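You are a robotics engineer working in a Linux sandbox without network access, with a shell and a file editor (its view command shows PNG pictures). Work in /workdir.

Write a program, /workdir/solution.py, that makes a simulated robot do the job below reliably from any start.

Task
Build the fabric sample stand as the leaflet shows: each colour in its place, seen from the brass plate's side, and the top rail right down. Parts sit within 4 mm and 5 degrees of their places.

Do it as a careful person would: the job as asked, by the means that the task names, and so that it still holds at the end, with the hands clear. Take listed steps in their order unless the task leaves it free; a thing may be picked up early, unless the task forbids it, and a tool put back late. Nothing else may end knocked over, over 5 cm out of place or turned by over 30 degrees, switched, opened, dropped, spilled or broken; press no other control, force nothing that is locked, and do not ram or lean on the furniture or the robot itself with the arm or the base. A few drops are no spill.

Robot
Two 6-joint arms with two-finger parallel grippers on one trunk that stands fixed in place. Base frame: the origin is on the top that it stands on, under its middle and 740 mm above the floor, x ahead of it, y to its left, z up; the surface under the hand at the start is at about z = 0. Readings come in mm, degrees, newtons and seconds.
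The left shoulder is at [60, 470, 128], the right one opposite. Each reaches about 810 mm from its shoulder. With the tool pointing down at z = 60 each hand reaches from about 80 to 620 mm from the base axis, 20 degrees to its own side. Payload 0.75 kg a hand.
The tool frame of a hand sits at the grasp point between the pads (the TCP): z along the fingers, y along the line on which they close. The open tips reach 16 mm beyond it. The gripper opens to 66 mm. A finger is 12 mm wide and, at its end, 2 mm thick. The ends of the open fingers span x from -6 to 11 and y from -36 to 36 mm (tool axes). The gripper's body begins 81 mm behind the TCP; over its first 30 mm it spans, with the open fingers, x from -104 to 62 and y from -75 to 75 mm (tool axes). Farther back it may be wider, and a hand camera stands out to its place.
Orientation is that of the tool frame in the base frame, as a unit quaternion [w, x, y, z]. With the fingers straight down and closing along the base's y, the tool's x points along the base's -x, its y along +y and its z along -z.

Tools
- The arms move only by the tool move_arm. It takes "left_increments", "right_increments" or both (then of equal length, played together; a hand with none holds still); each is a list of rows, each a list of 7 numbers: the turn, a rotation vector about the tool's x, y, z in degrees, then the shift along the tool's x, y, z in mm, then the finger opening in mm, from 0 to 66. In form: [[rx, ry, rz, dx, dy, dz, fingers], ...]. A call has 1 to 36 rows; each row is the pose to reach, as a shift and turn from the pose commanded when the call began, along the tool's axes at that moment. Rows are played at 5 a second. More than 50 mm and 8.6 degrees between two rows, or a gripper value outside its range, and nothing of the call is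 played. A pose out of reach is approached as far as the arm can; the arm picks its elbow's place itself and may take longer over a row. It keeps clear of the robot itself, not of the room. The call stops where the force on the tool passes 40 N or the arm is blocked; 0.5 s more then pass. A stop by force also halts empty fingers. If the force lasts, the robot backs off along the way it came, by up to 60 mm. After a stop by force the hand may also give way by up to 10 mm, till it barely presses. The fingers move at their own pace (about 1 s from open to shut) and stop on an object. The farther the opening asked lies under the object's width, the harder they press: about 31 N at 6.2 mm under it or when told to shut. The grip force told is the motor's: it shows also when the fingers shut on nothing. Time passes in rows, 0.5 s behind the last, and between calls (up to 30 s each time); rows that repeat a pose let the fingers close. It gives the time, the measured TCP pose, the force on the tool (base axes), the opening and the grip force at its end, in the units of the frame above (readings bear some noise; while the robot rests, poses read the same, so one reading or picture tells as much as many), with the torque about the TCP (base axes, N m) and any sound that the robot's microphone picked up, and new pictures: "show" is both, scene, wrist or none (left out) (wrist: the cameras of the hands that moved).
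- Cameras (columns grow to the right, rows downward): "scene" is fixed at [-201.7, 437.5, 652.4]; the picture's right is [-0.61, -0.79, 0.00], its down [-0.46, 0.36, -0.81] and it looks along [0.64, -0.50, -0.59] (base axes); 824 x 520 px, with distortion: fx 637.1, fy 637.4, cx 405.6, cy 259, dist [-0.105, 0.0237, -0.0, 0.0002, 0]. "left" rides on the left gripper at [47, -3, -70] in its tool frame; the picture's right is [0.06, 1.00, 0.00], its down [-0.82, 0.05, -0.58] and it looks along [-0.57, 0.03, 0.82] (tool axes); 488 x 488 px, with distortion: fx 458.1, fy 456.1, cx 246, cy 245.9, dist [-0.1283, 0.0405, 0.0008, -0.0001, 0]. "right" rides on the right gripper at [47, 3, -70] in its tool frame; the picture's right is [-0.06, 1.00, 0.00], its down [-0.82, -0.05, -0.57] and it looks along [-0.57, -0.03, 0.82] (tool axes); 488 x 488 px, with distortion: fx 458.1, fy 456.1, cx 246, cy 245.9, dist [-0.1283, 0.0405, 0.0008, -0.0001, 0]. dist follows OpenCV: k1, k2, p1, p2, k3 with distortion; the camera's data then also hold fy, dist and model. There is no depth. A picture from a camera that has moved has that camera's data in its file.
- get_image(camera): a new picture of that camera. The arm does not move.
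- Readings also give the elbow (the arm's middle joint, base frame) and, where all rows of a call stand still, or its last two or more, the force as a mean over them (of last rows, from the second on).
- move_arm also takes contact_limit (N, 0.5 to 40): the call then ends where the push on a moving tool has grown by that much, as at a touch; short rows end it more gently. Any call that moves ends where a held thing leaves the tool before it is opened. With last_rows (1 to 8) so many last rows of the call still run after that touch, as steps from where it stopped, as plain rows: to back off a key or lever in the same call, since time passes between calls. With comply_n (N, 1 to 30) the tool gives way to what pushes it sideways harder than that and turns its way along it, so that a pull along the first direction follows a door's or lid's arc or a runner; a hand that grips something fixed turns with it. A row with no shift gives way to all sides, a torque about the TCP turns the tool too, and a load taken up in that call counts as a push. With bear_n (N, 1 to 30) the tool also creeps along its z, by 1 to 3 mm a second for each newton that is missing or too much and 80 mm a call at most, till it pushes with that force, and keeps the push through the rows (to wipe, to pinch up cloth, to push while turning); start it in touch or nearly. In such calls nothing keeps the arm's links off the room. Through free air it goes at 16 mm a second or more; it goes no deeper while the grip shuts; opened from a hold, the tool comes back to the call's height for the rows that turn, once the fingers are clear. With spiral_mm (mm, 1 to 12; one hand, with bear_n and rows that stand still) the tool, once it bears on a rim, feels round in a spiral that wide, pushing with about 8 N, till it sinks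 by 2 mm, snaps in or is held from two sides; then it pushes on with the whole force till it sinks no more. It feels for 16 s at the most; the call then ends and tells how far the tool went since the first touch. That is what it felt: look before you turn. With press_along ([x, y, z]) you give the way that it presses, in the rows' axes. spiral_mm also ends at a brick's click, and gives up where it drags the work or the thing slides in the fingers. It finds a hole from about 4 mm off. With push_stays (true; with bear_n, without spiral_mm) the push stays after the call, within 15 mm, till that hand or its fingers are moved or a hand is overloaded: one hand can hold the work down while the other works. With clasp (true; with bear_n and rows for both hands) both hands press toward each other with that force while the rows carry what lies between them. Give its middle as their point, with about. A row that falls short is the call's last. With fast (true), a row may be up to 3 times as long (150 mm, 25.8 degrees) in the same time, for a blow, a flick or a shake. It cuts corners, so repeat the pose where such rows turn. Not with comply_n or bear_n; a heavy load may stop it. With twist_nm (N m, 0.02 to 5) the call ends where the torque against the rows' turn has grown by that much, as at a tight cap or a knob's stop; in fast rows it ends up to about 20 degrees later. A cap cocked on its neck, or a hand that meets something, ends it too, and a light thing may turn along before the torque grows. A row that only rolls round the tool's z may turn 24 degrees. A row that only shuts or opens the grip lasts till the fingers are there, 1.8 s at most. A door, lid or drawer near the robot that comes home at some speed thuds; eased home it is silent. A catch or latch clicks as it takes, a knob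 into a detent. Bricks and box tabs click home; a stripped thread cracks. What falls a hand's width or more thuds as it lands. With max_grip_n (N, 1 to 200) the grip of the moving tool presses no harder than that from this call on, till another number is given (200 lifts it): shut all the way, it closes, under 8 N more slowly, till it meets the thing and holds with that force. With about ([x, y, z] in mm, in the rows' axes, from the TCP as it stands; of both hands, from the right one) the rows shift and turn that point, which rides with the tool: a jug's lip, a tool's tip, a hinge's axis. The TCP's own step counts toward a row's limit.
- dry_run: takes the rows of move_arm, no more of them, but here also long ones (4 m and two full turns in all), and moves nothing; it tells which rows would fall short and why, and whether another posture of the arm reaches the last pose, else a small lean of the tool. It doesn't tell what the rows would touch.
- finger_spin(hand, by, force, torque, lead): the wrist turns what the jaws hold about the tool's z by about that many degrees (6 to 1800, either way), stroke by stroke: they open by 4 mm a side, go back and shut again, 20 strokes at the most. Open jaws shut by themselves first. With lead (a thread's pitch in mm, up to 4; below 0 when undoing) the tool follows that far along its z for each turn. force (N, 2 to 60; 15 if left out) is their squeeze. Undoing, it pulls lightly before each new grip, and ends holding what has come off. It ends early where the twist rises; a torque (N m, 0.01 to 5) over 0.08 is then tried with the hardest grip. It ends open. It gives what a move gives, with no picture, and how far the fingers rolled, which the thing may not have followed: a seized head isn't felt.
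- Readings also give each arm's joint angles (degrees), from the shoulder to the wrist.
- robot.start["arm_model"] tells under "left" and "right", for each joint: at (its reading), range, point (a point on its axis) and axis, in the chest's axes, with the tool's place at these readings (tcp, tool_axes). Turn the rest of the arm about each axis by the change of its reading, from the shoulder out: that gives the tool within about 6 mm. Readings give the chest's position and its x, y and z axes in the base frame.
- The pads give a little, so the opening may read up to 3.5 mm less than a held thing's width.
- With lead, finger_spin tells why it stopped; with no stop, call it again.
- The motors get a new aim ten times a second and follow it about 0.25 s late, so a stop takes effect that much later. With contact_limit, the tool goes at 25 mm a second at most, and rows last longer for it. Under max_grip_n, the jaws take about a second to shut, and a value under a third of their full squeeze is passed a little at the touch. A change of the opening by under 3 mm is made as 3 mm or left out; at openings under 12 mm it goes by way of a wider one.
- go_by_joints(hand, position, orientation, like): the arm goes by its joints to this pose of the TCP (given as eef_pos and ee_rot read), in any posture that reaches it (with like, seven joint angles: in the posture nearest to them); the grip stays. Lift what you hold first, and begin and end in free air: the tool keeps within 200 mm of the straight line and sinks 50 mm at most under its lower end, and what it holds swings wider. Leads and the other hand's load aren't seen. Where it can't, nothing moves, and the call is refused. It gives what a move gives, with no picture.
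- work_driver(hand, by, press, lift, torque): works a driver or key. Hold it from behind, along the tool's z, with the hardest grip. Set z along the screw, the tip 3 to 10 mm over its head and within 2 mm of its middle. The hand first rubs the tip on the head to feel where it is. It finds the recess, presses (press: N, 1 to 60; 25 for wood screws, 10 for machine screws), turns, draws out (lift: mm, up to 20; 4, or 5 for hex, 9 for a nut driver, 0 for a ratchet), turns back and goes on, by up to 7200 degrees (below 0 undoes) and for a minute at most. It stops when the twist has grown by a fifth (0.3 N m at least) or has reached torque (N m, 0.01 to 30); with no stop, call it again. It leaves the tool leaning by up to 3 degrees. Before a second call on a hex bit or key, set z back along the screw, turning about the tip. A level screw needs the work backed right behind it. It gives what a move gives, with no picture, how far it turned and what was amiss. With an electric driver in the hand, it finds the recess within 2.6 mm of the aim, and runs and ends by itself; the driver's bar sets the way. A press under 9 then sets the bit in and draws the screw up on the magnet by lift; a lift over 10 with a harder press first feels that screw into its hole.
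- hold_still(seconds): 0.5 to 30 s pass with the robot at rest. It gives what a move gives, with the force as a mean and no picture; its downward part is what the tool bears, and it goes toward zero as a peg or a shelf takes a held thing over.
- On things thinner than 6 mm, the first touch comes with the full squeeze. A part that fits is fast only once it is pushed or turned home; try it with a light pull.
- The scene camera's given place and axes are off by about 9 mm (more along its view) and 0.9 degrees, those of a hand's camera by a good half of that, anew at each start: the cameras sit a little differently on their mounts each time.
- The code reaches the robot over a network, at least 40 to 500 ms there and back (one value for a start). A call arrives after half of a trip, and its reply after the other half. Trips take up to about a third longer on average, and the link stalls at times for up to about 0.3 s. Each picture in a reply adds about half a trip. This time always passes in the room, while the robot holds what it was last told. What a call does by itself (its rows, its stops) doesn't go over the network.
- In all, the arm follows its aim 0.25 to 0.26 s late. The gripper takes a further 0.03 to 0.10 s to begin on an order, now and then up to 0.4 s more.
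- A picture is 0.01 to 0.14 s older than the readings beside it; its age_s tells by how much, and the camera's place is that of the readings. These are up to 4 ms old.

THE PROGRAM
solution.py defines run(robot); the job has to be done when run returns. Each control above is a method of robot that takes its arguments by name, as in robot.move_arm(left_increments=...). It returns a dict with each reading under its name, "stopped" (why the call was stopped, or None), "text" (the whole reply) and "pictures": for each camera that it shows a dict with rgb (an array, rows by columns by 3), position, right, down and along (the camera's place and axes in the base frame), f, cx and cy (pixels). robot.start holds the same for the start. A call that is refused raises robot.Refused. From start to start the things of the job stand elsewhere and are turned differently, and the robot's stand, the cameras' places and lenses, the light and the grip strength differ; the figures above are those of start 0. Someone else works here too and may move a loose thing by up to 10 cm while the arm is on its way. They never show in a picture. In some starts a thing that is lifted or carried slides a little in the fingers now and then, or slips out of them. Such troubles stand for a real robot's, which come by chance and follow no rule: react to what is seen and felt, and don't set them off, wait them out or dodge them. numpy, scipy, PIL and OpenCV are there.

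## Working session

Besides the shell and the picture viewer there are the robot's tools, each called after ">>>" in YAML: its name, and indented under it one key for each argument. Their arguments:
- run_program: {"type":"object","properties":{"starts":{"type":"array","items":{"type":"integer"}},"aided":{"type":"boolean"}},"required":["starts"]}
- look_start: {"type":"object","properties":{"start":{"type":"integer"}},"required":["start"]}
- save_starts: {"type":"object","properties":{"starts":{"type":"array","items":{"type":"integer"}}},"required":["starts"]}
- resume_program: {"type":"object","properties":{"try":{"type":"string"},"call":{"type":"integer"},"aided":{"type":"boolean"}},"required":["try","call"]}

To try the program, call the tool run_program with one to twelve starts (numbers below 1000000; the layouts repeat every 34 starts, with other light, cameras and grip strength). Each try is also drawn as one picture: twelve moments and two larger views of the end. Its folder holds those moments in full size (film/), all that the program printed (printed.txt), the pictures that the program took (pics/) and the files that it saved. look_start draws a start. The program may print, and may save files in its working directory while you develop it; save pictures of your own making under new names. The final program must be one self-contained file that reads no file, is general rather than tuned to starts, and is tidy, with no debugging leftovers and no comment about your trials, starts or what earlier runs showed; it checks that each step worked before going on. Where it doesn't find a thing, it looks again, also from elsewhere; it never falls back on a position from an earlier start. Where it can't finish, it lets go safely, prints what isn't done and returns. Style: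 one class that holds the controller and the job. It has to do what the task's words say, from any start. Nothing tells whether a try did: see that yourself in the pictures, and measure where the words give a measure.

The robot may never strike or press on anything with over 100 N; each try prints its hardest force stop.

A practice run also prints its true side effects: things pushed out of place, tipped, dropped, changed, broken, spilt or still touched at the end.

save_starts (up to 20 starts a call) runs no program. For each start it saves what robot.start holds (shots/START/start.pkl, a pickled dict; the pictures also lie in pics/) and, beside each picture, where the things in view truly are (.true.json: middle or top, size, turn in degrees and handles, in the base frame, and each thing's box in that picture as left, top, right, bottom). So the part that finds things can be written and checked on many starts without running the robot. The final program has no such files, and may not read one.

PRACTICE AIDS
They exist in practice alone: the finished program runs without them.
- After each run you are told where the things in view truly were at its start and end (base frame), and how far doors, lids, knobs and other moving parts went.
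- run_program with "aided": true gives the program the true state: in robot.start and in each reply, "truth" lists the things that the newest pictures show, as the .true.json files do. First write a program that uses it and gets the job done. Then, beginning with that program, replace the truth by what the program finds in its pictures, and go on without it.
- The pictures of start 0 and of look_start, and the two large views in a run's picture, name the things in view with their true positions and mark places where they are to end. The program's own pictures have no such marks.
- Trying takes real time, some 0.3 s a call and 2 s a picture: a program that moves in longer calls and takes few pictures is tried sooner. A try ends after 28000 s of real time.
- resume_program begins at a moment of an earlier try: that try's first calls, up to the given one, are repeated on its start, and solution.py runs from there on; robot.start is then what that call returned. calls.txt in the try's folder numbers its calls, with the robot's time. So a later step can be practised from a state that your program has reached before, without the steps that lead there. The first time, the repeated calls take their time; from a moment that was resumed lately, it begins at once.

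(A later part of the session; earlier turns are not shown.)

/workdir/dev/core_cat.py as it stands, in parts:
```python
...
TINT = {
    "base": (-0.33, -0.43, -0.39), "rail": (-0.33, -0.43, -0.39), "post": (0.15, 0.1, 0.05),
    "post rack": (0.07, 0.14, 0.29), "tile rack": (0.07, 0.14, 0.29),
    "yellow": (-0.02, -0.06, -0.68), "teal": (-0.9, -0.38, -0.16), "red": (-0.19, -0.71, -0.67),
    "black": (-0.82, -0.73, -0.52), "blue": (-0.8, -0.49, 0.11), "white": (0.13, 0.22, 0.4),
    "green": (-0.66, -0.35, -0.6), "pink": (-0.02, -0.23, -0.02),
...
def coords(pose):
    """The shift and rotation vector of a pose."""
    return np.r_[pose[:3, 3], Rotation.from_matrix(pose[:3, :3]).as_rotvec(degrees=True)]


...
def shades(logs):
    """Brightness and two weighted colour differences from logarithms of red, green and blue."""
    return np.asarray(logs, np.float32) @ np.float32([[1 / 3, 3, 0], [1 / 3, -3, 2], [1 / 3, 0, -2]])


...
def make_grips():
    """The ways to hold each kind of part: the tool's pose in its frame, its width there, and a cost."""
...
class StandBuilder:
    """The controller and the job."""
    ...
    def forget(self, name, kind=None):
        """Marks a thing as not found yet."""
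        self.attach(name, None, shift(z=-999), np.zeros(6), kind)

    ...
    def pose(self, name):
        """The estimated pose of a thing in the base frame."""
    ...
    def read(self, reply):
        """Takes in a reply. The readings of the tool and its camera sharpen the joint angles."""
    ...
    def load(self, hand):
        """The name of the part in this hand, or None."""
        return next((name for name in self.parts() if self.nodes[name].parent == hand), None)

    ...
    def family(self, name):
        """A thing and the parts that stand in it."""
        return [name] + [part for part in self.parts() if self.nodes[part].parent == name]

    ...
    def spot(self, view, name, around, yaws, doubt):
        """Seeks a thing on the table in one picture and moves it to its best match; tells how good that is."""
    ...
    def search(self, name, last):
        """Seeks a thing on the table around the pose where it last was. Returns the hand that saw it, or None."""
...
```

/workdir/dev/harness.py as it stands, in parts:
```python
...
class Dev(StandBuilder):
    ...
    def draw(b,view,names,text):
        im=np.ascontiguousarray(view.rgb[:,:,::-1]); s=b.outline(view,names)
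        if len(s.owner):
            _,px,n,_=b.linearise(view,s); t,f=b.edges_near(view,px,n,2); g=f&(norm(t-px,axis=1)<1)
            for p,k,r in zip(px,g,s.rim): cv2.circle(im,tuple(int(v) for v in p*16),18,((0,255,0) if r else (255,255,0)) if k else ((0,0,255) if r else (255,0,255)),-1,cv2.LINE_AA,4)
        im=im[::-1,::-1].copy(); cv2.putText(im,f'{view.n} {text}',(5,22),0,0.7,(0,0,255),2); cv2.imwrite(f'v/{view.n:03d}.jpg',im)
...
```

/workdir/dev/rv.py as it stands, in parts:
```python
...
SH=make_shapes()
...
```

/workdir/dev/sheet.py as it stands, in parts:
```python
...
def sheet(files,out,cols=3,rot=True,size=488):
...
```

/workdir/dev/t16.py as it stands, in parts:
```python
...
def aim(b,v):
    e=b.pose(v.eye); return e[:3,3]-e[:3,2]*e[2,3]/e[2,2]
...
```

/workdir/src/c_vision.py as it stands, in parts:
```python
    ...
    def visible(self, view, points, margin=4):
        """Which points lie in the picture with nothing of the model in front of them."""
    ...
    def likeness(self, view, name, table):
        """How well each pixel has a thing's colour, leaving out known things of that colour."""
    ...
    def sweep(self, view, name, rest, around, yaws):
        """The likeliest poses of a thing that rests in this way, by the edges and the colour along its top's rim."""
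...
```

```bash
cd /workdir && cat src/g_job.py; cat dev/harness.py dev/mk.sh dev/s5.py dev/s7.py dev/s8.py dev/t16.py dev/t14.py dev/rv.py dev/ed.py
```

```text
    # ------------------------------------------------------------------ mishaps

    def clearings(self, name, rests, yaws, most):
        """Seats for a part on free places of the table, those in front of the base first."""
        front = (self.pose("base")[0, 3] - 140, 0)
        places = np.array(list(itertools.product(range(150, 560, 40), range(-400, 401, 70))))
        places = np.array([shift(*place) for place in places[np.argsort(norm(places - front, axis=1))]])
        for rest, yaw in itertools.product(rests, yaws):
            poses = places @ turn(2, yaw) @ rest
            free = separation([(self.shape(name), np.eye(4))], poses, self.things(name), 50) > 40
            yield from (make_seat(None, pose) for pose in poses[free][:most])

    def set_down(self, hand):
        """Stands the part that this hand holds on a free place of the table, which it returns."""
        name = self.load(hand)
        way = hand, [grip is self.arms[hand].grip for grip in self.grips[self.nodes[name].kind]].index(True)
        for stop in self.clearings(name, make_rests(self.nodes[name].kind), (0, 90), 8):
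            for turned in both_ways(stop):
                if self.load(hand) and way in self.ways(name, turned):
                    self.leave(hand, name, turned, 0)
                    if not self.load(hand):
                        return [turned]
        return []

    def free_hands(self):
        """Lets go safely and parks both arms. Returns the seats into which parts were put."""
        seats = []
        for hand, arm in self.arms.items():
            with contextlib.suppress(InterruptedError):
                seats += self.set_down(hand) if self.load(hand) else []
            if arm.gap < OPEN and not self.load(hand):
                self.slide(hand, backed_off(self.pose(hand)))
                self.fingers(hand, OPEN)
        for hand in [*SIDE, "left"]:
            self.park(hand)
        return seats

    def examine(self, name, hand):
        """Measures a fallen part from close by. Tells a post's top from its foot, and picks a tile's handiest edge."""
        kind, half = self.nodes[name].kind, shift(z=self.shape(name).high[2] / 2)
        turns = [half @ turn(0, angle) @ inv(half) for angle in range(0, 360, 90 if kind == "tile" else 180)]
        merits = np.zeros(len(turns))
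        self.loosen(name, (3, 3, 3, 3, 3, 3), self.pose(name) @ half)
        for swing in (0, 55, -55):
            points = put(self.pose(name), self.shape(name).box)
            view = self.look(hand, points, 220, self.heading(hand, points.mean(0)) + swing, 55)
            if view and self.fit(view, [name])[name] and kind == "post":
                merits += [self.agreement(view, name, turned) for turned in turns]
        for k, turned in enumerate(turns if kind == "tile" else ()):
            merits[k] = -min(self.ways(name, make_seat(None, self.pose(name) @ turned, 16)).values(), default=(9,))[0]
        self.attach(name, None, self.pose(name) @ turns[merits.argmax()], np.ones(6))

    def recover(self, name, seats):
        """Finds everything again after a mishap, the part in one of these seats or on the table."""
        seats = self.free_hands() + seats
        if any(map(self.load, SIDE)):
            return False
        last = self.pose(name)
        self.forget(name)
        for thing in self.parts():
            if thing != name and self.nodes[thing].parent is None:
                self.search(thing, self.pose(thing))
        for seat in seats:
            self.assume(name, seat)
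            hand = self.hands_near(self.pose(name)[:3, 3])[0]
            self.park(OTHER[hand])
            if self.confirm(name, hand, 2):
                return True
        self.forget(name)
        hand = self.search(name, last)
        if hand and self.pose(name)[2, 2] < 0.5:
            self.examine(name, hand)
        return hand is not None

    # ------------------------------------------------------------------ the job

    def seated(self, name, seat):
        """Whether the model has the part in this seat, with no corner more than about 3 mm out."""
        shape = self.shape(name)
        misses = [put(self.pose(name), shape.box) - put(self.pose(seat.parent) @ way.local, shape.box)
                  for way in both_ways(seat)]
        return self.nodes[name].parent == seat.parent and norm(misses, axis=2).max(1).min() < 3 + shape.high[2] / 100

    def install(self, name, seat, stops):
        """Brings a part into its seat, by way of a stop if need be, and tries again after a mishap."""
        for _ in range(8):
            origin = make_seat(self.nodes[name].parent, self.nodes[name].local)
            upright, *lying = make_rests(self.nodes[name].kind)
            move = self.plan(name, seat, itertools.chain(stops, self.clearings(name, [upright], (0, 90, 45, -45), 4),
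                                                         self.clearings(name, lying, (90, 45, -45, 0), 2)))
            if move is None:
                return False
            hand, grip, target, lowest = move
            try:
                done = self.take(hand, name, grip) and self.leave(hand, name, target, lowest)
            except InterruptedError as mishap:
                print(mishap)
                done = False
            if not done:
                grip.cost += 0.2
                if not self.recover(name, [origin, target]):
                    return False
            if self.seated(name, seat):
                return True
        return False

    def steps(self):
        """The leaflet's steps: what is to be fitted, the part, its seat, and seats that can serve as stops."""
        sockets = [make_seat("base", shift(0, PITCH * k, SOCKET_FLOOR), BASE_TOP - SOCKET_FLOOR) for k in range(-2, 3)]
        steps = [(f"post {k + 1}", f"post {4 - k}", sockets[k], sockets[k + 1:]) for k in range(5)]
        colours, names = sum(ROWS, ()), [name for name in self.parts() if self.nodes[name].kind == "tile"]
        misfits = [[norm(self.nodes[name].tint - shades(TINT[colour])) for name in names] for colour in colours]
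        top = SOCKET_FLOOR + POST_HEIGHT
        for k, tile in zip(*linear_sum_assignment(misfits)):
            floor = BASE_TOP + TILE_SIDE * (k // 4)
            seat = make_seat("base", shift(0, PITCH * (1.5 - k % 4), floor), top - floor, top - floor - 25)
            steps.append((f"the {colours[k]} tile", names[tile], seat, []))
        return steps + [("the rail", "rail", make_seat("base", shift(z=top - RAIL_POCKET), RAIL_POCKET), [])]

    def build(self):
        if self.survey():
            steps = self.steps()
            while steps and self.install(*steps[0][1:]):
                steps.pop(0)
            print("Not fitted: " + ", ".join(step[0] for step in steps) if steps else "The stand is built.")
        else:
            print("Not done: a part of the kit was not found, so nothing is fitted.")
        self.free_hands()


def run(robot):
    StandBuilder(robot).build()

import pickle, time, os, copy, traceback
np.set_printoptions(suppress=True,linewidth=200,precision=2)
class Tap:
    def __init__(s,robot): s.r=robot; s.start=robot.start; s.Refused=robot.Refused; s.n=CALL0; s.last=robot.start; s.truth={}
    def __getattr__(s,k):
        f=getattr(s.r,k)
        def g(**kw):
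            r=f(**kw); s.n+=1; s.last=r; return r
        return g
class Dev(StandBuilder):
    def __init__(s,robot):
        s.out=open('out.txt','w',buffering=1); s.nv=0; s.t0=time.process_time(); os.makedirs('v',exist_ok=True); s.moves=[]
        if RESUME:
            s.robot=Tap(robot); s.shapes=make_shapes(); s.grips=make_grips(); vars(s).update(pickle.load(open(RESUME,'rb'))); s.read(robot.start)
        if RESUME:
            vars(s).pop('seat',None)
            for k,n in s.nodes.items():
                if not hasattr(n,'tint'): n.tint=s.tints.get(k,shades(TINT.get(n.kind,(0,0,0))))
        if not RESUME: super().__init__(Tap(robot))
    def log(s,*a): print(f"[{s.robot.n} t{s.robot.last.get('t',0):.0f} c{time.process_time()-s.t0:.0f}]",*a,file=s.out)
    def dump(s): return {k:copy.deepcopy(v) for k,v in vars(s).items() if k not in('robot','shapes','grips','out','t0','moves','rgb','nv')}
    def mark(s,tag):
        pickle.dump(s.dump(),open(f'state_{s.robot.n}.pkl','wb')); s.log('MARK',tag)
    def view(s,hand):
        v=super().view(hand); s.nv+=1; v.n=s.nv; v.rgb=s.robot.last['pictures'][hand]['rgb']; v.k=0
        pickle.dump((hand,s.robot.last,s.dump()),open(f'v/{s.nv:03d}.pkl','wb')); return v
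    def draw(b,view,names,text):
        im=np.ascontiguousarray(view.rgb[:,:,::-1]); s=b.outline(view,names)
        if len(s.owner):
            _,px,n,_=b.linearise(view,s); t,f=b.edges_near(view,px,n,2); g=f&(norm(t-px,axis=1)<1)
            for p,k,r in zip(px,g,s.rim): cv2.circle(im,tuple(int(v) for v in p*16),18,((0,255,0) if r else (255,255,0)) if k else ((0,0,255) if r else (255,0,255)),-1,cv2.LINE_AA,4)
        im=im[::-1,::-1].copy(); cv2.putText(im,f'{view.n} {text}',(5,22),0,0.7,(0,0,255),2); cv2.imwrite(f'v/{view.n:03d}.jpg',im)
    def fit(s,view,names,*a,**k):
        m0=inv(s.pose(view.eye))@s.pose(names[0]); r=super().fit(view,names,*a,**k)
        if not getattr(s,'quiet',0):
            s.log('fit',view.n,view.eye[0],{k:round(float(v),2) for k,v in r.items()},coords(inv(m0)@inv(s.pose(view.eye))@s.pose(names[0])).round(1)); s.draw(view,names,f'{view.eye[0]} {names[0]} {r[names[0]]:.2f}')
        return r
    def spot(s,view,name,*a,**k):
        s.quiet=1; r=super().spot(view,name,*a,**k); s.quiet=0; s.log('spot',view.n,name,round(r,2),coords(s.pose(name)).round(1)); s.draw(view,s.family(name),f'{name} {r:.2f}'); return r
    def follow(s,hand,path,**k):
        q0=s.joints(hand); r=super().follow(hand,path,**k); a=s.arms[hand]; s.moves.append((hand,q0,path[-1],s.joints(hand),a.leads.copy(),a.way.copy(),len(path)))
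        if not r: s.log('STOPPED',hand,s.robot.last['stopped'],[l for l in s.robot.last['text'].split('\n') if 'reach' in l],s.robot.last[hand+'_ft_force'])
        return r
    def route(s,hand,goal):
        r=super().route(hand,goal)
        if r is None: s.log('NO ROUTE',hand,s.joints(hand),goal)
        return r
    def vantage(s,hand,*a,**k):
        r=super().vantage(hand,*a,**k)
        if r is None: s.log('NO VANTAGE',hand,a)
        return r
    def true(s,word,near):
        T=[t for t in s.robot.last.get('truth',[]) if word in t['name']]
        if not T: return None
        t=min(T,key=lambda t:norm(np.array(t['centre'])-near)); return t['centre'],t['yaw'],t['tilt']
    def tru(s,name):
        k=s.nodes[name].kind; w={'post':'grooved','tile':'fabric tile','rail':'top rail'}[k]; c=put(s.pose(name),(s.shape(name).low+s.shape(name).high)/2); t=s.true(w,c)
        return f'est {c.round(1)} {coords(s.pose(name))[3:].round(1)} true {t}'
    def rel(s,name):
        return coords(inv(s.pose(s.st.parent)@s.st.local)@s.pose(name)).round(1)
    def plan(s,name,*a,**k):
        r=super().plan(name,*a,**k)
        if r is None: s.log('NO PLAN',name)
        else: s.log('PLAN',name,r[0],'lean',round(math.degrees(math.acos(-r[1].tool[2,2]))),r[1].tool[:2,0].round(1),'to',coords(s.pose(r[2].parent)@r[2].local).round(),'fall',r[3])
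        return r
    def take(s,hand,name,grip):
        s.st=None; r=super().take(hand,name,grip); s.log('TAKE',name,r,s.arms[hand].opening,coords(grip.tool@inv(s.pose(hand))@s.pose(name)).round(1)); return r
    def install(s,name,*a):
        r=super().install(name,*a); s.log('INSTALL',name,r); s.mark(name); return r
    def survey(s):
        if RESUME: return True
        r=super().survey(); s.log('TINTS',{k:v.tint.round(2).tolist() for k,v in s.nodes.items() if v.kind=='tile'}); s.mark('survey'); return r
    def steps(s):
        r=super().steps(); s.log('STEPS',[x[:2] for x in r[5:13]]); return [x for x in r if not(RESUME and s.seated(x[1],x[2]))]
    def recover(s,name,*a):
        s.st=None; s.log('RECOVER',name); s.mark('mishap'); r=super().recover(name,*a); s.log('RECOVERED',name,r); return r
    def leave(s,hand,name,seat,lowest):
        s.st=seat; s.held=name; r=super().leave(hand,name,seat,lowest); s.log('LEAVE',name,r,s.rel(name),s.tru(name)); s.st=None; return r
    def watch(s,hand,name,*a):
        r=super().watch(hand,name,*a); s.log('  watch',r,'hd',round(math.degrees(math.atan2(*s.pose(OTHER[hand]+' eye')[1::-1,2]))),'rel',s.rel(name),'slip',coords(inv(s.nodes[name].local)@inv(s.pose(hand))@s.pose(name)).round(1),s.tru(name)); return r
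    def slide(s,hand,goal,*a,**k):
        r=super().slide(hand,goal,*a,**k)
        if getattr(s,'st',None) and s.load(hand): s.log('  slid',s.rel(s.held),s.robot.last[hand+'_ft_force'],s.arms[hand].opening)
        return r
    def dip(s,hand,*a,**k):
        q=s.joints(hand); r=super().dip(hand,*a,**k); s.log('  slid',s.rel(s.held),'dip',round(a[1],1),s.joints(hand)-q,s.robot.last[hand+'_ft_force']); return r
    def trim(s,hand,goal,tip,*a,**k):
        n=s.robot.n; r=super().trim(hand,goal,tip,*a,**k); s.log('  trim',s.robot.n-n,(put(s.pose(hand),tip)-put(goal,tip)).round(1).ravel(),coords(s.pose(hand)@inv(goal))[3:].round(1)); return r
    def confirm(s,name,*a):
        r=super().confirm(name,*a); s.log('CONFIRM',name,r,s.nodes[name].parent,s.tru(name)); return r
    def search(s,name,*a):
        r=super().search(name,*a); s.log('SEARCH',name,r,coords(s.pose(name)).round(1)); return r
    def agreement(s,view,name,t):
        r=super().agreement(view,name,t); s.log('  agree',view.n,r); return r
    def examine(s,name,*a):
        super().examine(name,*a); s.log('EXAMINED',name,s.tru(name)); s.mark('examined')
    def read(s,reply):
        for l in reply.get('text','').split('\n'):
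            if any(w in l.lower() for w in('sound','thud','click','left the','slip')) and hasattr(s,'out') and 'robot' in vars(s): s.log('HEARD',l[:200])
        if reply.get('stopped') and hasattr(s,'out') and 'robot' in vars(s): s.log('STOP',reply['stopped'],[reply[h+'_opening'] for h in SIDE],[reply[h+'_eef_pos'] for h in SIDE])
        return super().read(reply)
def run(robot):
    b=Dev(robot)
    try: script(b)
    except Exception: b.log(traceback.format_exc()); raise
    finally: pickle.dump(b.moves,open('moves.pkl','wb'))
#!/bin/bash
# usage: mk.sh script.py [run call]
cd /workdir; cat src/[a-z]_*.py > solution.py
if [ -n "$2" ]; then echo "RESUME='/workdir/runs/$2/state_$3.pkl'; CALL0=$3" >> solution.py; else echo "RESUME=None; CALL0=0" >> solution.py; fi
cat dev/harness.py $1 >> solution.py; python3 -m py_compile solution.py
def script(b): b.build()
def script(b):
    rng=np.random.default_rng(int(abs(b.robot.start['left_eef_pos'][0])*10+b.robot.start['pictures']['left']['f']*100))
    todo={f'post {rng.integers(5)}',f'left tile {rng.integers(4)}',f'right tile {rng.integers(4)}'}
    if rng.random()<0.5: todo.add('rail')
    b.log('DROPS',todo); follow=Dev.follow
    def dropping(s,hand,path,**k):
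        name=s.load(hand)
        if name in todo and not s.arms[hand].gap and len(path)>6 and norm(np.ptp(path,axis=0))>15:
            todo.discard(name); f=rng.uniform(0.05,0.8); follow(s,hand,path[:max(1,int(len(path)*f))]); s.log('DROP',name,round(f,2),coords(s.pose(name)).round())
            s.robot.move_arm(**{hand+'_increments':[[0,0,0,0,0,0,40.0 if name!='rail' else 60.]]*3}); s.fingers(hand,0)
        return follow(s,hand,path,**k)
    Dev.follow=dropping
    b.build()
def script(b):
    name=NAME; step=[x for x in b.steps() if x[1]==name][0]
    if b.recover(name,[]): b.install(*step[1:])
exec(open('dev/t14.py').read().split("if __name__")[0])
def aim(b,v):
    e=b.pose(v.eye); return e[:3,3]-e[:3,2]*e[2,3]/e[2,2]
def trial(run,n,name,c):
    b,h,v,rgb=load(run,n); a=aim(b,v); b.forget(name); out=[]; t=time.time()
    P=np.array([c]); vis=b.visible(v,P+(0,0,12))[0]
    for rest in make_rests(b.nodes[name].kind)[:3]:
        for s,p in b.sweep(v,name,rest,a,np.arange(-90,90,4)):
            out.append(f"{s:.2f}{'*' if norm(put(p,np.array([0,0,b.shape(name).high[2]/2]))-c)<10 else ''}")
    m=b.spot(v,name,a,np.arange(-90,90,4),5); cc=put(b.pose(name),np.array([0,0,b.shape(name).high[2]/2]))
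    print(run,n,name,'vis',vis,' '.join(out),'| merit',round(m,2),'err',round(norm(cc-c)),f'{time.time()-t:.0f}s')
if __name__=='__main__':
    for n in(34,36,38,41): trial('022_start15',n,'post 4',(333,-72,45))
    for n in(55,56): trial('022_start16',n,'post 1',(582,156,11))
    for n in(64,65,66,67): trial('022_start18',n,'post 0',(358,141,11))
    for n in(33,37,38): trial('023_start18',n,'post 0',(358,141,11))
exec(open('dev/rv.py').read())
def st(run,n):
    b=StandBuilder.__new__(StandBuilder); b.shapes=SH; b.grips=make_grips(); vars(b).update(pickle.load(open(f'runs/{run}/state_{n}.pkl','rb'))); return b
if __name__=='__main__':
  for run,n,name in(('022_start16',201,'post 1'),('022_start18',237,'post 0')):
    b=st(run,n); pose=b.pose(name); print(pose.round(2), b.pose('base')[:3,3])
    print(b.ways(name,make_seat(None,pose,16)))
    for i,g in enumerate(b.grips['post']):
        tool=pose@g.tool
        if tool[2,2]<-0.5:
            bodies=b.hand_bodies(np.eye(4),g.width)+b.hand_bodies(np.eye(4),g.width+12)[1:]
            print(i,tool[:3,3].round(),tool[:3,2].round(2),[separation(bodies,tool[None],[f],20).round(1)[0] for f in b.scenery(name)[-3:]],separation(bodies,tool[None],b.scenery(name)[:-3],20).round(1),[inverse(h,tool) for h in SIDE])
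# replay one saved view
exec(open('dev/off.py').read())
SH=make_shapes()
def load(run,n):
    hand,rep,D=pickle.load(open(f'runs/{run}/v/{n:03d}.pkl','rb'))
    b=StandBuilder.__new__(StandBuilder); b.shapes=SH; b.grips=make_grips(); vars(b).update(D); b.robot=Fake(None); b.robot.next=rep
    return b,hand,b.view(hand),rep['pictures'][hand]['rgb']
def crop(b,v,im,P,scale,half=220):
    c=(v.size-1-project(v,put(inv(b.pose(v.eye)),np.array(P,float))))*scale; c=c.astype(int).clip(half,488*scale-half)
    return im[c[1]-half:c[1]+half,c[0]-half:c[0]+half].copy()
def sub(p,*pairs):
    p='/workdir/'+p; s=open(p).read()
    for a,b in pairs:
        assert s.count(a)==1,(p,a,s.count(a))
        s=s.replace(a,b)
    open(p,'w').write(s)
def func(p,name,new):
    import re
    p='/workdir/'+p; s=open(p).read()
    m=re.search(r'^( *)def '+name+r'\(',s,re.M); ind=m[1]
    e=re.compile(r'\n\n+(?= {0,%d}\S)'%len(ind)).search(s,m.end())
    end=e.start()+1 if e else len(s)
    open(p,'w').write(s[:m.start()]+new.strip('\n')+'\n'+s[end:])
```

```bash
cd /workdir && sed -n '/def sweep/,$p' dev/src_v2/c_vision.py; cat dev/off.py dev/fake.py dev/sum.py dev/vs.py; ls runs | tail -30; grep -h spot runs/019_start4/out.txt runs/022_start18/out.txt | head -60
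```

```text
    def sweep(self, view, kind, tint, rest, around, radius, yaws):
        """The likeliest poses of a thing that lies on the table, by the colour step along its outline."""
        shape, eye = self.shapes[kind], self.pose(view.eye)
        corners = put(rest, slab(*np.c_[shape.low, shape.high]))
        low, high = corners.min(0), corners.max(0)
        counts = np.clip((high - low)[1::-1] / 22, 4, 9).astype(int)
        rim, out = [], []
        for axis, side in itertools.product((0, 1), (0, 1)):
            for share in (np.arange(counts[axis]) + 0.5) / counts[axis]:
                rim.append(np.r_[low[:2] + (high - low)[:2] * np.roll((side, share), axis), high[2]])
                out.append(np.eye(3)[axis] * (2 * side - 1))
        step = shades(TINT[tint])
        weights = np.float32([0.5, 1, 1]) / norm(step * (0.5, 1, 1))
        grid = np.mgrid[-radius:radius + 1:5, -radius:radius + 1:5, 0:1].reshape(3, -1).T + np.r_[around[:2], 0]
        grid = grid[self.visible(view, grid, -60)].astype(np.float32)
        back, found = inv(eye).astype(np.float32), []
        for yaw in yaws:
            spin = turn(2, yaw).astype(np.float32)
            points, normals = grid[:, None] + put(spin, np.float32(rim)), put(spin, np.float32(out))
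            outside = points + 5 * normals
            outside[..., 2] *= ((eye[:3, 3] - points) * normals).sum(-1) < 0
            inner, outer = (project(view, put(back, p)) for p in (points - 4 * normals, outside))
            miss = (pick(view.colours, inner) - pick(view.colours, outer) - step) * weights
            seen = (outer > 0).all(-1) & (outer < view.size).all(-1)
            score = (np.exp(-2 * (miss ** 2).sum(-1)) * seen).mean(1)
            found += [(score[i], shift(*grid[i]) @ turn(2, yaw) @ rest) for i in np.argsort(-score)[:3]]
        best = []
        for score, pose in sorted(found, key=lambda entry: -entry[0]):
            if all(np.abs(coords(inv(pose) @ other)).max() > 14 for _, other in best):
                best.append((score, pose))
        return best[:3]
import sys,pickle,time,glob,json
sys.path.insert(0,'dev'); from logsheet import grid as sheet
src=''.join(open(f).read() for f in sorted(glob.glob('src/[a-z]_*.py')))
exec(compile(src,'core','exec'),globals()); open('dev/core_cat.py','w').write(src)
np.set_printoptions(suppress=True,linewidth=200,precision=2)
class Fake:
    def __init__(s,start): s.start=start; s.next=None
    def move_arm(s,**kw): return s.next
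    def set(s,q,r,gap={}):
        s.next=dict(r)
        for h in SIDE:
            m=forward(h,q[h]); s.next.update({h+'_eef_pos':m[:3,3],h+'_ee_rot':np.roll(Rotation.from_matrix(m[:3,:3]).as_quat(),1),h+'_joint angles':np.insert(q[h],2,0),h+'_opening':gap.get(h,66)})
def draw(b,view,names,rgb,scale=1,text=''):
    im=cv2.resize(rgb[:,:,::-1],None,fx=scale,fy=scale,interpolation=cv2.INTER_CUBIC)
    s=b.outline(view,names)
    if len(s.owner):
        _,px,n,_=b.linearise(view,s); t,f=b.edges_near(view,px,n,2); g=f&(norm(t-px,axis=1)<1)
        for p,k,r in zip(px,g,s.rim): cv2.circle(im,tuple(int(v) for v in ((p+.5)*scale-.5)*16),18,((0,255,0) if r else (255,255,0)) if k else ((0,0,255) if r else (255,0,255)),-1,cv2.LINE_AA,4)
    im=im[::-1,::-1].copy(); cv2.putText(im,text,(5,22),0,0.7,(0,0,255),2); return im
def wire(b,view,bodies,rgb,scale=2,gamma=0.6):
    im=cv2.resize((255*(rgb[:,:,::-1]/255.)**gamma).astype(np.uint8),None,fx=scale,fy=scale,interpolation=cv2.INTER_CUBIC)
    for sh,pose in bodies:
        P=np.vstack([sh.points+sh.along*k*sh.step/4 for k in(-2,-1,0,1)]); P=put(inv(b.pose(view.eye))@pose,P); P=P[P[:,2]>5]
        for p in project(view,P): cv2.circle(im,tuple(int(v) for v in ((p+.5)*scale-.5)*16),10,(0,255,0),-1,cv2.LINE_AA,4)
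    return im[::-1,::-1].copy()
import pickle,sys,time
sys.path.insert(0,'.')
import solution
s=pickle.load(open('shots/0/start.pkl','rb'))
class R:
    start=s
    def move_arm(self,**k): return s
import builtins
solution.print=lambda *a:None
solution.B.save=lambda s:None
t=time.time(); solution.run(R()); print(time.time()-t)
import re,sys,glob
for f in sorted(glob.glob(f'runs/{sys.argv[1]}_*/out.txt')):
    L=open(f).read().split('\n'); print('==',f.split('/')[1],L[-2][:40]); out=[]
    for l in L:
        if ' PLAN ' in l and 'NO PLAN' not in l: plan=l; n=0; w=0; prev=None
        if re.search('STOP|RECOVERED|NO |Traceback|Error|(TAKE|LEAVE|INSTALL|CONFIRM|SEARCH).* False|DROP|EXAMINED|SEARCH .*(tile|post) [0-9]',l): print('   ',l[:170])
        if 'watch False' in l: w+=1
        m=re.search(r'slid \[([^\]]*)\]',l)
        if m and prev and 'trim' in prev: n+=1
        if 'LEAVE' in l:
            g=re.search(r'PLAN (.*) (left|right) lean (\d+)',plan); out.append(f"{g[1].replace('left ','L').replace('right ','R').replace('tile ','').replace('post ','p')}{g[2][0]}{g[3]}:{n}"+(f'w{w}' if w else ''))
        if 'fit' not in l and 'watch' not in l: prev=l
    print('   ',' '.join(out))
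import sys,glob,cv2; sys.path.insert(0,'dev'); from logsheet import grid
run,cols,size=sys.argv[1],int(sys.argv[2]),int(sys.argv[3]); F=sorted(glob.glob(f'runs/{run}/v/*.jpg'))
if len(sys.argv)>4:
    N=[]
    for a in sys.argv[4:]: N+=list(range(int(a.split('-')[0]),int(a.split('-')[-1])+1))
    F=[f for f in F if int(f.split('/')[-1][:3]) in N]
grid([cv2.imread(f) for f in F],'dev/a.png',cols,size)
013_start3
014_start3
015_start3
016_start0
016_start21
016_start22
017_start0
018_start1
018_start2
018_start4
018_start5
018_start6
018_start7
018_start8
018_start9
019_start10
019_start11
019_start12
019_start13
019_start14
019_start4
019_start5
019_start7
020_start11
021_start7
022_start15
022_start16
022_start17
022_start18
023_start18
[7 t19 c1] spot 1 base 0.63 [ 342.9 -102.4   -0.     0.    -0.    -3.6]
[9 t23 c2] spot 2 base 0.65 [ 344.6 -102.3    0.     0.    -0.    -3.4]
[24 t67 c6] spot 9 right rack 0.62 [ 291.7 -341.9   -0.1    0.    -0.    -7. ]
[26 t75 c7] spot 10 rail 0.82 [ 470.8 -255.4   -0.    -0.    -0.    -1.5]
[28 t79 c9] spot 11 rail 0.78 [ 470.3 -256.    -0.    -0.    -0.    -1.5]
[45 t133 c12] spot 18 left rack 0.6 [310.5 167.8  -0.1   0.    0.  -23.1]
[47 t138 c14] spot 19 left rack 0.68 [309.6 167.8  -0.1  -0.    0.  -23. ]
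[49 t144 c15] spot 20 post rack 0.42 [541.5 166.7   0.1  -0.    0.   -7.8]
[51 t150 c17] spot 21 post rack 0.51 [540.2 167.2   0.   -0.   -0.   -7.8]
[6 t17 c2] spot 1 base 0.65 [330.1 -45.2  -0.   -0.   -0.    0.9]
[8 t23 c3] spot 2 base 0.71 [329.7 -44.8   0.   -0.   -0.    0.8]
[23 t76 c6] spot 9 right rack 0.67 [ 295.9 -355.6    0.1    0.    -0.     7.5]
[25 t82 c8] spot 10 right rack 0.66 [ 296.4 -354.9   -0.     0.    -0.     7.6]
[27 t90 c10] spot 11 rail 0.73 [ 457.3 -182.8    0.     0.    -0.    11.6]
[29 t95 c12] spot 12 rail 0.75 [ 457.  -182.6    0.     0.    -0.    11.6]
[45 t158 c16] spot 19 left rack 0.67 [233.  205.8  -0.1   0.   -0.   11.9]
[47 t165 c18] spot 20 left rack 0.62 [233.4 206.   -0.    0.   -0.   12. ]
[49 t174 c21] spot 21 post rack 0.41 [470.1 238.2  -0.2   0.    0.    1.5]
[51 t180 c23] spot 22 post rack 0.4 [470.2 238.5  -0.1  -0.   -0.    1.5]
[202 t627 c52] spot 53 base 0.46 [333.5 -46.5   0.3  -0.1  -0.    0. ]
[204 t634 c56] spot 54 base 0.48 [333.5 -46.1   0.1  -0.   -0.    0. ]
[207 t648 c59] spot 55 right rack 0.69 [ 298.4 -358.3   -0.     0.    -0.     6.6]
[210 t660 c62] spot 56 rail 0.64 [ 462.3 -189.8   -0.     0.    -0.    10.7]
[212 t666 c65] spot 57 rail 0.67 [ 462.2 -189.4   -0.     0.    -0.    10.7]
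[215 t680 c69] spot 58 left rack 0.71 [234.1 206.2  -0.    0.   -0.   11.5]
[218 t691 c72] spot 59 post rack 0.79 [469.6 239.1  -0.2   0.    0.    0.9]
[231 t736 c83] spot 64 post 0 0.12 [428.9 125.5  10.   63.9 -77.  -77. ]
[233 t750 c91] spot 65 post 0 0.2 [551.3 116.   10.1   1.4 126.7 126.7]
[235 t763 c98] spot 66 post 0 0.17 [427.4 190.1  11.   68.2  70.  -68.2]
[237 t775 c104] spot 67 post 0 0.39 [ 429.   127.5   11.  -121.1   12.5  121.1]
```

View /workdir/start0/pics/000_scene.png

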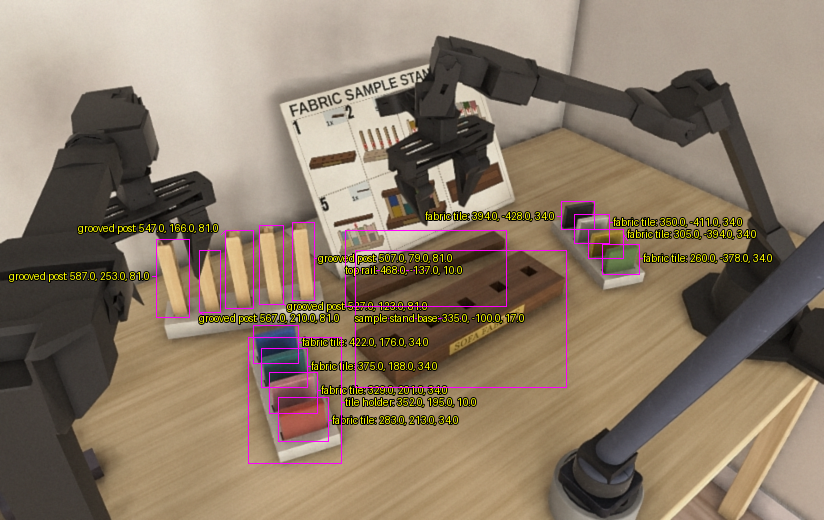

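```bash
cd /workdir && cat > dev/t17.py <<'E'
exec(open('dev/t16.py').read().split("if __name__")[0])
import re
Y={'base':(range(-30,31,3),25),'rail':(range(-45,46,3),5),'post rack':(range(-60,61,3),5),'left rack':(range(-90,90,4),5),'right rack':(range(-90,90,4),5)}
def fix(b):
    for k,n in b.nodes.items():
        if not hasattr(n,'tint'): n.tint=getattr(b,'tints',{}).get(k,shades(TINT.get(n.kind,(0,0,0))))
for run in sys.argv[1:]:
    out=[]
    for l in open(f'runs/{run}/out.txt'):
        m=re.search(r'spot (\d+) (base|rail|post rack|left rack|right rack) ([\d.]+) \[(.*)\]',l)
        if not m: continue
        b,h,v,rgb=load(run,int(m[1])); fix(b); old=np.array(m[4].split(),float); t=time.time()
        r=b.spot(v,m[2],aim(b,v),*Y[m[2]]); c=coords(b.pose(m[2]))
        out.append(f"{m[1]} {m[2]} {m[3]}>{r:.2f}"+('' if norm(c[:3]-old[:3])<4 else f' ERR{norm(c[:3]-old[:3]):.0f}')+f' {time.time()-t:.0f}s')
    print(run,' | '.join(out),flush=True)
E
(timeout 560 python3 dev/t17.py 018_start1 018_start2 018_start6 018_start8 018_start9 019_start10 019_start11 022_start18 > dev/o1.txt 2>&1 &) ; timeout 560 python3 dev/t17.py 019_start12 019_start13 019_start14 019_start4 019_start5 019_start7 022_start15 022_start16 022_start17 > dev/o2.txt 2>&1; sleep 10; cat dev/o1.txt dev/o2.txt
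```

```text
Traceback (most recent call last):
  File "/workdir/dev/t17.py", line 1, in <module>
    exec(open('dev/t16.py').read().split("if __name__")[0])
    ~~~~^^^^^^^^^^^^^^^^^^^^^^^^^^^^^^^^^^^^^^^^^^^^^^^^^^^
  File "<string>", line 1
    exec(open('dev/t14.py').read().split("
                                         ^
SyntaxError: unterminated string literal (detected at line 1)
Traceback (most recent call last):
  File "/workdir/dev/t17.py", line 1, in <module>
    exec(open('dev/t16.py').read().split("if __name__")[0])
    ~~~~^^^^^^^^^^^^^^^^^^^^^^^^^^^^^^^^^^^^^^^^^^^^^^^^^^^
  File "<string>", line 1
    exec(open('dev/t14.py').read().split("
                                         ^
SyntaxError: unterminated string literal (detected at line 1)
```

```bash
cd /workdir && cat > dev/tl.py <<'E'
exec(open('dev/rv.py').read())
import re
def fix(b):
    for k,n in b.nodes.items():
        if not hasattr(n,'tint'): n.tint=getattr(b,'tints',{}).get(k,shades(TINT.get(n.kind,(0,0,0))))
def st(run,n):
    b=StandBuilder.__new__(StandBuilder); b.shapes=SH; b.grips=make_grips(); vars(b).update(pickle.load(open(f'runs/{run}/state_{n}.pkl','rb'))); fix(b); return b
def aim(b,v):
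    e=b.pose(v.eye); return e[:3,3]-e[:3,2]*e[2,3]/e[2,2]
E
sed -i '1s/.*/exec(open("dev\/tl.py").read())/' dev/t17.py
export OMP_NUM_THREADS=1 OPENBLAS_NUM_THREADS=1
(timeout 560 python3 dev/t17.py 018_start1 018_start2 018_start6 018_start8 018_start9 019_start10 019_start11 022_start18 > dev/o1.txt 2>&1 &) ; timeout 560 python3 dev/t17.py 019_start12 019_start13 019_start14 019_start4 019_start5 019_start7 022_start15 022_start16 022_start17 > dev/o2.txt 2>&1; sleep 10; cat dev/o1.txt dev/o2.txt
```

```text
018_start1 1 base 0.5>0.59 2s | 2 base 0.6>0.82 2s | 9 right rack 0.59>0.53 3s | 10 right rack 0.71>0.63 3s | 11 rail 0.76>0.78 2s | 12 rail 0.77>0.74 2s | 19 left rack 0.55>0.17 ERR14 3s | 20 left rack 0.65>0.51 3s | 21 post rack 0.75>0.51 3s | 22 post rack 0.67>0.58 3s
018_start2 1 base 0.68>0.71 1s | 2 base 0.71>0.84 1s | 9 right rack 0.63>0.61 2s | 10 right rack 0.62>0.58 2s | 11 rail 0.68>0.80 2s | 12 rail 0.75>0.83 2s | 19 left rack 0.67>0.49 2s | 20 post rack 0.64>0.55 3s | 21 post rack 0.62>0.54 3s
018_start6 1 base 0.56>0.65 2s | 2 base 0.59>0.74 2s | 9 right rack 0.73>0.58 3s | 10 right rack 0.68>0.62 3s | 11 rail 0.66>0.82 2s | 12 rail 0.69>0.73 2s | 19 left rack 0.67>0.55 2s | 20 left rack 0.68>0.53 2s | 21 post rack 0.63>0.58 2s | 22 post rack 0.62>0.60 2s
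018_start8 1 base 0.72>0.65 1s | 8 right rack 0.69>0.67 2s | 9 right rack 0.77>0.66 3s | 10 rail 0.59>0.62 2s | 11 rail 0.69>0.76 2s | 18 left rack 0.7>0.48 3s | 19 left rack 0.77>0.53 4s | 20 post rack 0.61>0.58 4s | 21 post rack 0.61>0.57 3s
018_start9 1 base 0.64>0.75 1s | 2 base 0.64>0.84 1s | 9 right rack 0.68>0.65 3s | 10 right rack 0.67>0.62 2s | 11 rail 0.85>0.84 2s | 18 left rack 0.74>0.60 2s | 19 left rack 0.73>0.64 2s | 20 post rack 0.68>0.55 3s | 21 post rack 0.65>0.61 3s
019_start10 1 base 0.5>0.54 ERR5 1s | 2 base 0.63>0.81 1s | 9 right rack 0.5>0.44 2s | 10 right rack 0.62>0.62 2s | 11 rail 0.59>0.61 2s | 12 rail 0.76>0.85 2s | 19 left rack 0.65>0.45 3s | 20 left rack 0.75>0.51 2s | 21 post rack 0.51>0.43 3s | 22 post rack 0.62>0.53 3s
019_start11 1 base 0.77>0.74 1s | 2 base 0.7>0.80 1s | 9 right rack 0.75>0.60 2s | 10 right rack 0.75>0.66 3s | 11 rail 0.72>0.79 2s | 18 left rack 0.67>0.51 3s | 19 post rack 0.69>0.57 3s | 20 post rack 0.66>0.52 2s
022_start18 1 base 0.65>0.67 1s | 2 base 0.71>0.76 2s | 9 right rack 0.67>0.64 3s | 10 right rack 0.66>0.59 3s | 11 rail 0.73>0.79 2s | 12 rail 0.75>0.80 2s | 19 left rack 0.67>0.47 3s | 20 left rack 0.62>0.42 3s | 21 post rack 0.41>0.38 3s | 22 post rack 0.4>0.37 4s | 53 base 0.46>0.56 2s | 54 base 0.48>0.60 1s | 55 right rack 0.69>0.60 3s | 56 rail 0.64>0.71 2s | 57 rail 0.67>0.72 2s | 58 left rack 0.71>0.56 2s | 59 post rack 0.79>0.88 2s
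019_start12 1 base 0.8>0.78 2s | 2 base 0.77>0.84 2s | 9 right rack 0.68>0.56 2s | 10 right rack 0.66>0.64 3s | 11 rail 0.75>0.73 2s | 18 left rack 0.7>0.58 3s | 19 post rack 0.44>0.36 3s | 20 post rack 0.43>0.35 3s
019_start13 1 base 0.65>0.73 2s | 8 right rack 0.74>0.59 3s | 9 right rack 0.7>0.62 3s | 10 rail 0.72>0.80 2s | 11 rail 0.8>0.81 2s | 18 left rack 0.76>0.52 3s | 19 post rack 0.39>0.34 3s | 20 post rack 0.35>0.33 3s
019_start14 1 base 0.64>0.62 2s | 2 base 0.64>0.81 2s | 9 right rack 0.7>0.61 3s | 10 right rack 0.7>0.63 3s | 11 rail 0.69>0.66 ERR5 2s | 12 rail 0.78>0.77 2s | 19 left rack 0.65>0.52 2s | 20 left rack 0.69>0.53 2s | 21 post rack 0.58>0.46 3s | 22 post rack 0.58>0.52 3s
019_start4 1 base 0.63>0.63 1s | 2 base 0.65>0.79 1s | 9 right rack 0.62>0.61 2s | 10 rail 0.82>0.77 1s | 11 rail 0.78>0.76 2s | 18 left rack 0.6>0.47 2s | 19 left rack 0.68>0.58 3s | 20 post rack 0.42>0.31 3s | 21 post rack 0.51>0.41 3s
019_start5 1 base 0.67>0.70 2s | 2 base 0.69>0.80 2s | 9 right rack 0.78>0.63 3s | 10 rail 0.54>0.70 2s | 17 left rack 0.67>0.62 3s | 18 post rack 0.43>0.37 3s | 19 post rack 0.39>0.41 3s
019_start7 1 base 0.76>0.72 1s | 2 base 0.7>0.76 1s | 9 right rack 0.66>0.64 2s | 10 rail 0.64>0.61 2s | 11 rail 0.78>0.76 2s | 18 left rack 0.74>0.46 3s | 19 left rack 0.75>0.58 2s | 20 post rack 0.52>0.46 2s | 21 post rack 0.57>0.47 3s
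022_start15 1 base 0.77>0.74 1s | 2 base 0.71>0.74 1s | 9 right rack 0.75>0.61 2s | 10 rail 0.78>0.94 2s | 17 left rack 0.68>0.57 3s | 18 left rack 0.69>0.58 2s | 19 post rack 0.49>0.45 3s | 20 post rack 0.5>0.46 3s | 22 base 0.61>0.78 1s | 23 base 0.57>0.75 2s | 24 right rack 0.73>0.61 2s | 25 rail 0.66>0.82 2s | 26 left rack 0.69>0.55 3s | 27 left rack 0.69>0.54 2s | 28 post rack 0.44>0.37 2s | 29 post rack 0.41>0.41 3s
022_start16 1 base 0.66>0.62 1s | 2 base 0.7>0.72 1s | 9 right rack 0.61>0.52 2s | 10 rail 0.77>0.80 2s | 17 left rack 0.69>0.55 3s | 18 left rack 0.71>0.57 2s | 19 post rack 0.48>0.38 3s | 20 post rack 0.49>0.39 3s | 43 base 0.58>0.66 2s | 44 base 0.52>0.60 1s | 45 right rack 0.66>0.57 2s | 46 rail 0.7>0.78 2s | 47 left rack 0.72>0.57 3s | 48 left rack 0.7>0.56 2s | 49 post rack 0.76>0.69 2s | 50 post rack 0.75>0.75 2s
022_start17 1 base 0.65>0.70 1s | 2 base 0.76>0.79 1s | 9 right rack 0.52>0.48 2s | 10 right rack 0.69>0.63 2s | 11 rail 0.63>0.85 2s | 12 rail 0.7>0.81 2s | 19 left rack 0.66>0.55 2s | 20 left rack 0.69>0.57 2s | 21 post rack 0.6>0.51 2s | 22 post rack 0.42>0.44 2s | 99 base 0.41>0.55 2s | 100 base 0.46>0.49 2s | 101 right rack 0.69>0.81 2s | 102 rail 0.61>0.81 2s | 103 left rack 0.79>0.70 3s | 104 post rack 0.73>0.77 2s | 116 base 0.38>0.46 2s | 117 base 0.33>0.39 1s | 118 right rack 0.7>0.85 3s | 119 rail 0.61>0.82 2s | 120 left rack 0.76>0.72 3s | 121 post rack 0.75>0.67 2s | 126 base 0.38>0.46 2s | 127 base 0.4>0.58 2s | 128 right rack 0.73>0.86 3s | 129 left rack 0.78>0.73 2s | 130 post rack 0.75>0.80 2s
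```

```bash
cd /workdir && cat > dev/t18.py <<'E'
exec(open("dev/tl.py").read())
ims=[]
for run,n,name,yaws in(('018_start1',19,'left rack',range(-90,90,4)),('019_start4',20,'post rack',range(-60,61,3)),('019_start13',20,'post rack',range(-60,61,3))):
    b,h,v,rgb=load(run,n); fix(b); a=aim(b,v)
    b.forget(name)
    grid=np.mgrid[-200:201:4,-200:201:4,0:1].reshape(3,-1).T+np.r_[a[:2],0]
    L=b.likeness(v,name,grid[b.visible(v,grid)])
    print([(round(s,2),coords(p).round()) for s,p in b.sweep(v,name,np.eye(4),a,yaws)])
    r=b.spot(v,name,a,yaws,5); print(r,coords(b.pose(name)))
    ims+=[draw(b,v,b.family(name),rgb),cv2.cvtColor(np.uint8(L*255)[::-1,::-1],cv2.COLOR_GRAY2BGR),cv2.cvtColor(np.uint8((v.gaps.min(0)>0)*255)[::-1,::-1],cv2.COLOR_GRAY2BGR)]
sheet(ims,'dev/a.png',3,488)
E
python3 dev/t18.py
```

```text
[(np.float64(0.45), array([502., 224.,   0.,   0.,   0.,  70.])), (np.float64(0.44), array([526., 168.,   0.,   0.,   0.,  66.])), (np.float64(0.36), array([222., 156.,   0.,   0.,   0.,   2.]))]
0.1730734804086304 [237.61 147.45   0.11  -0.     0.     1.62]
[(np.float64(0.48), array([753., 247.,   0.,   0.,   0.,   3.])), (np.float64(0.45), array([545., 203.,   0.,   0.,   0.,  -9.])), (np.float64(0.44), array([541., 171.,   0.,   0.,   0.,  -9.]))]
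0.3132677112781149 [541.94 167.04   0.02  -0.01   0.02  -7.68]
[(np.float64(0.58), array([523., 274.,   0.,   0.,   0., -27.])), (np.float64(0.54), array([539., 306.,   0.,   0.,   0., -27.])), (np.float64(0.54), array([759., 246.,   0.,   0.,   0.,   0.]))]
0.33255576480892235 [522.62 272.3   -0.33   0.03  -0.   -27.39]
```

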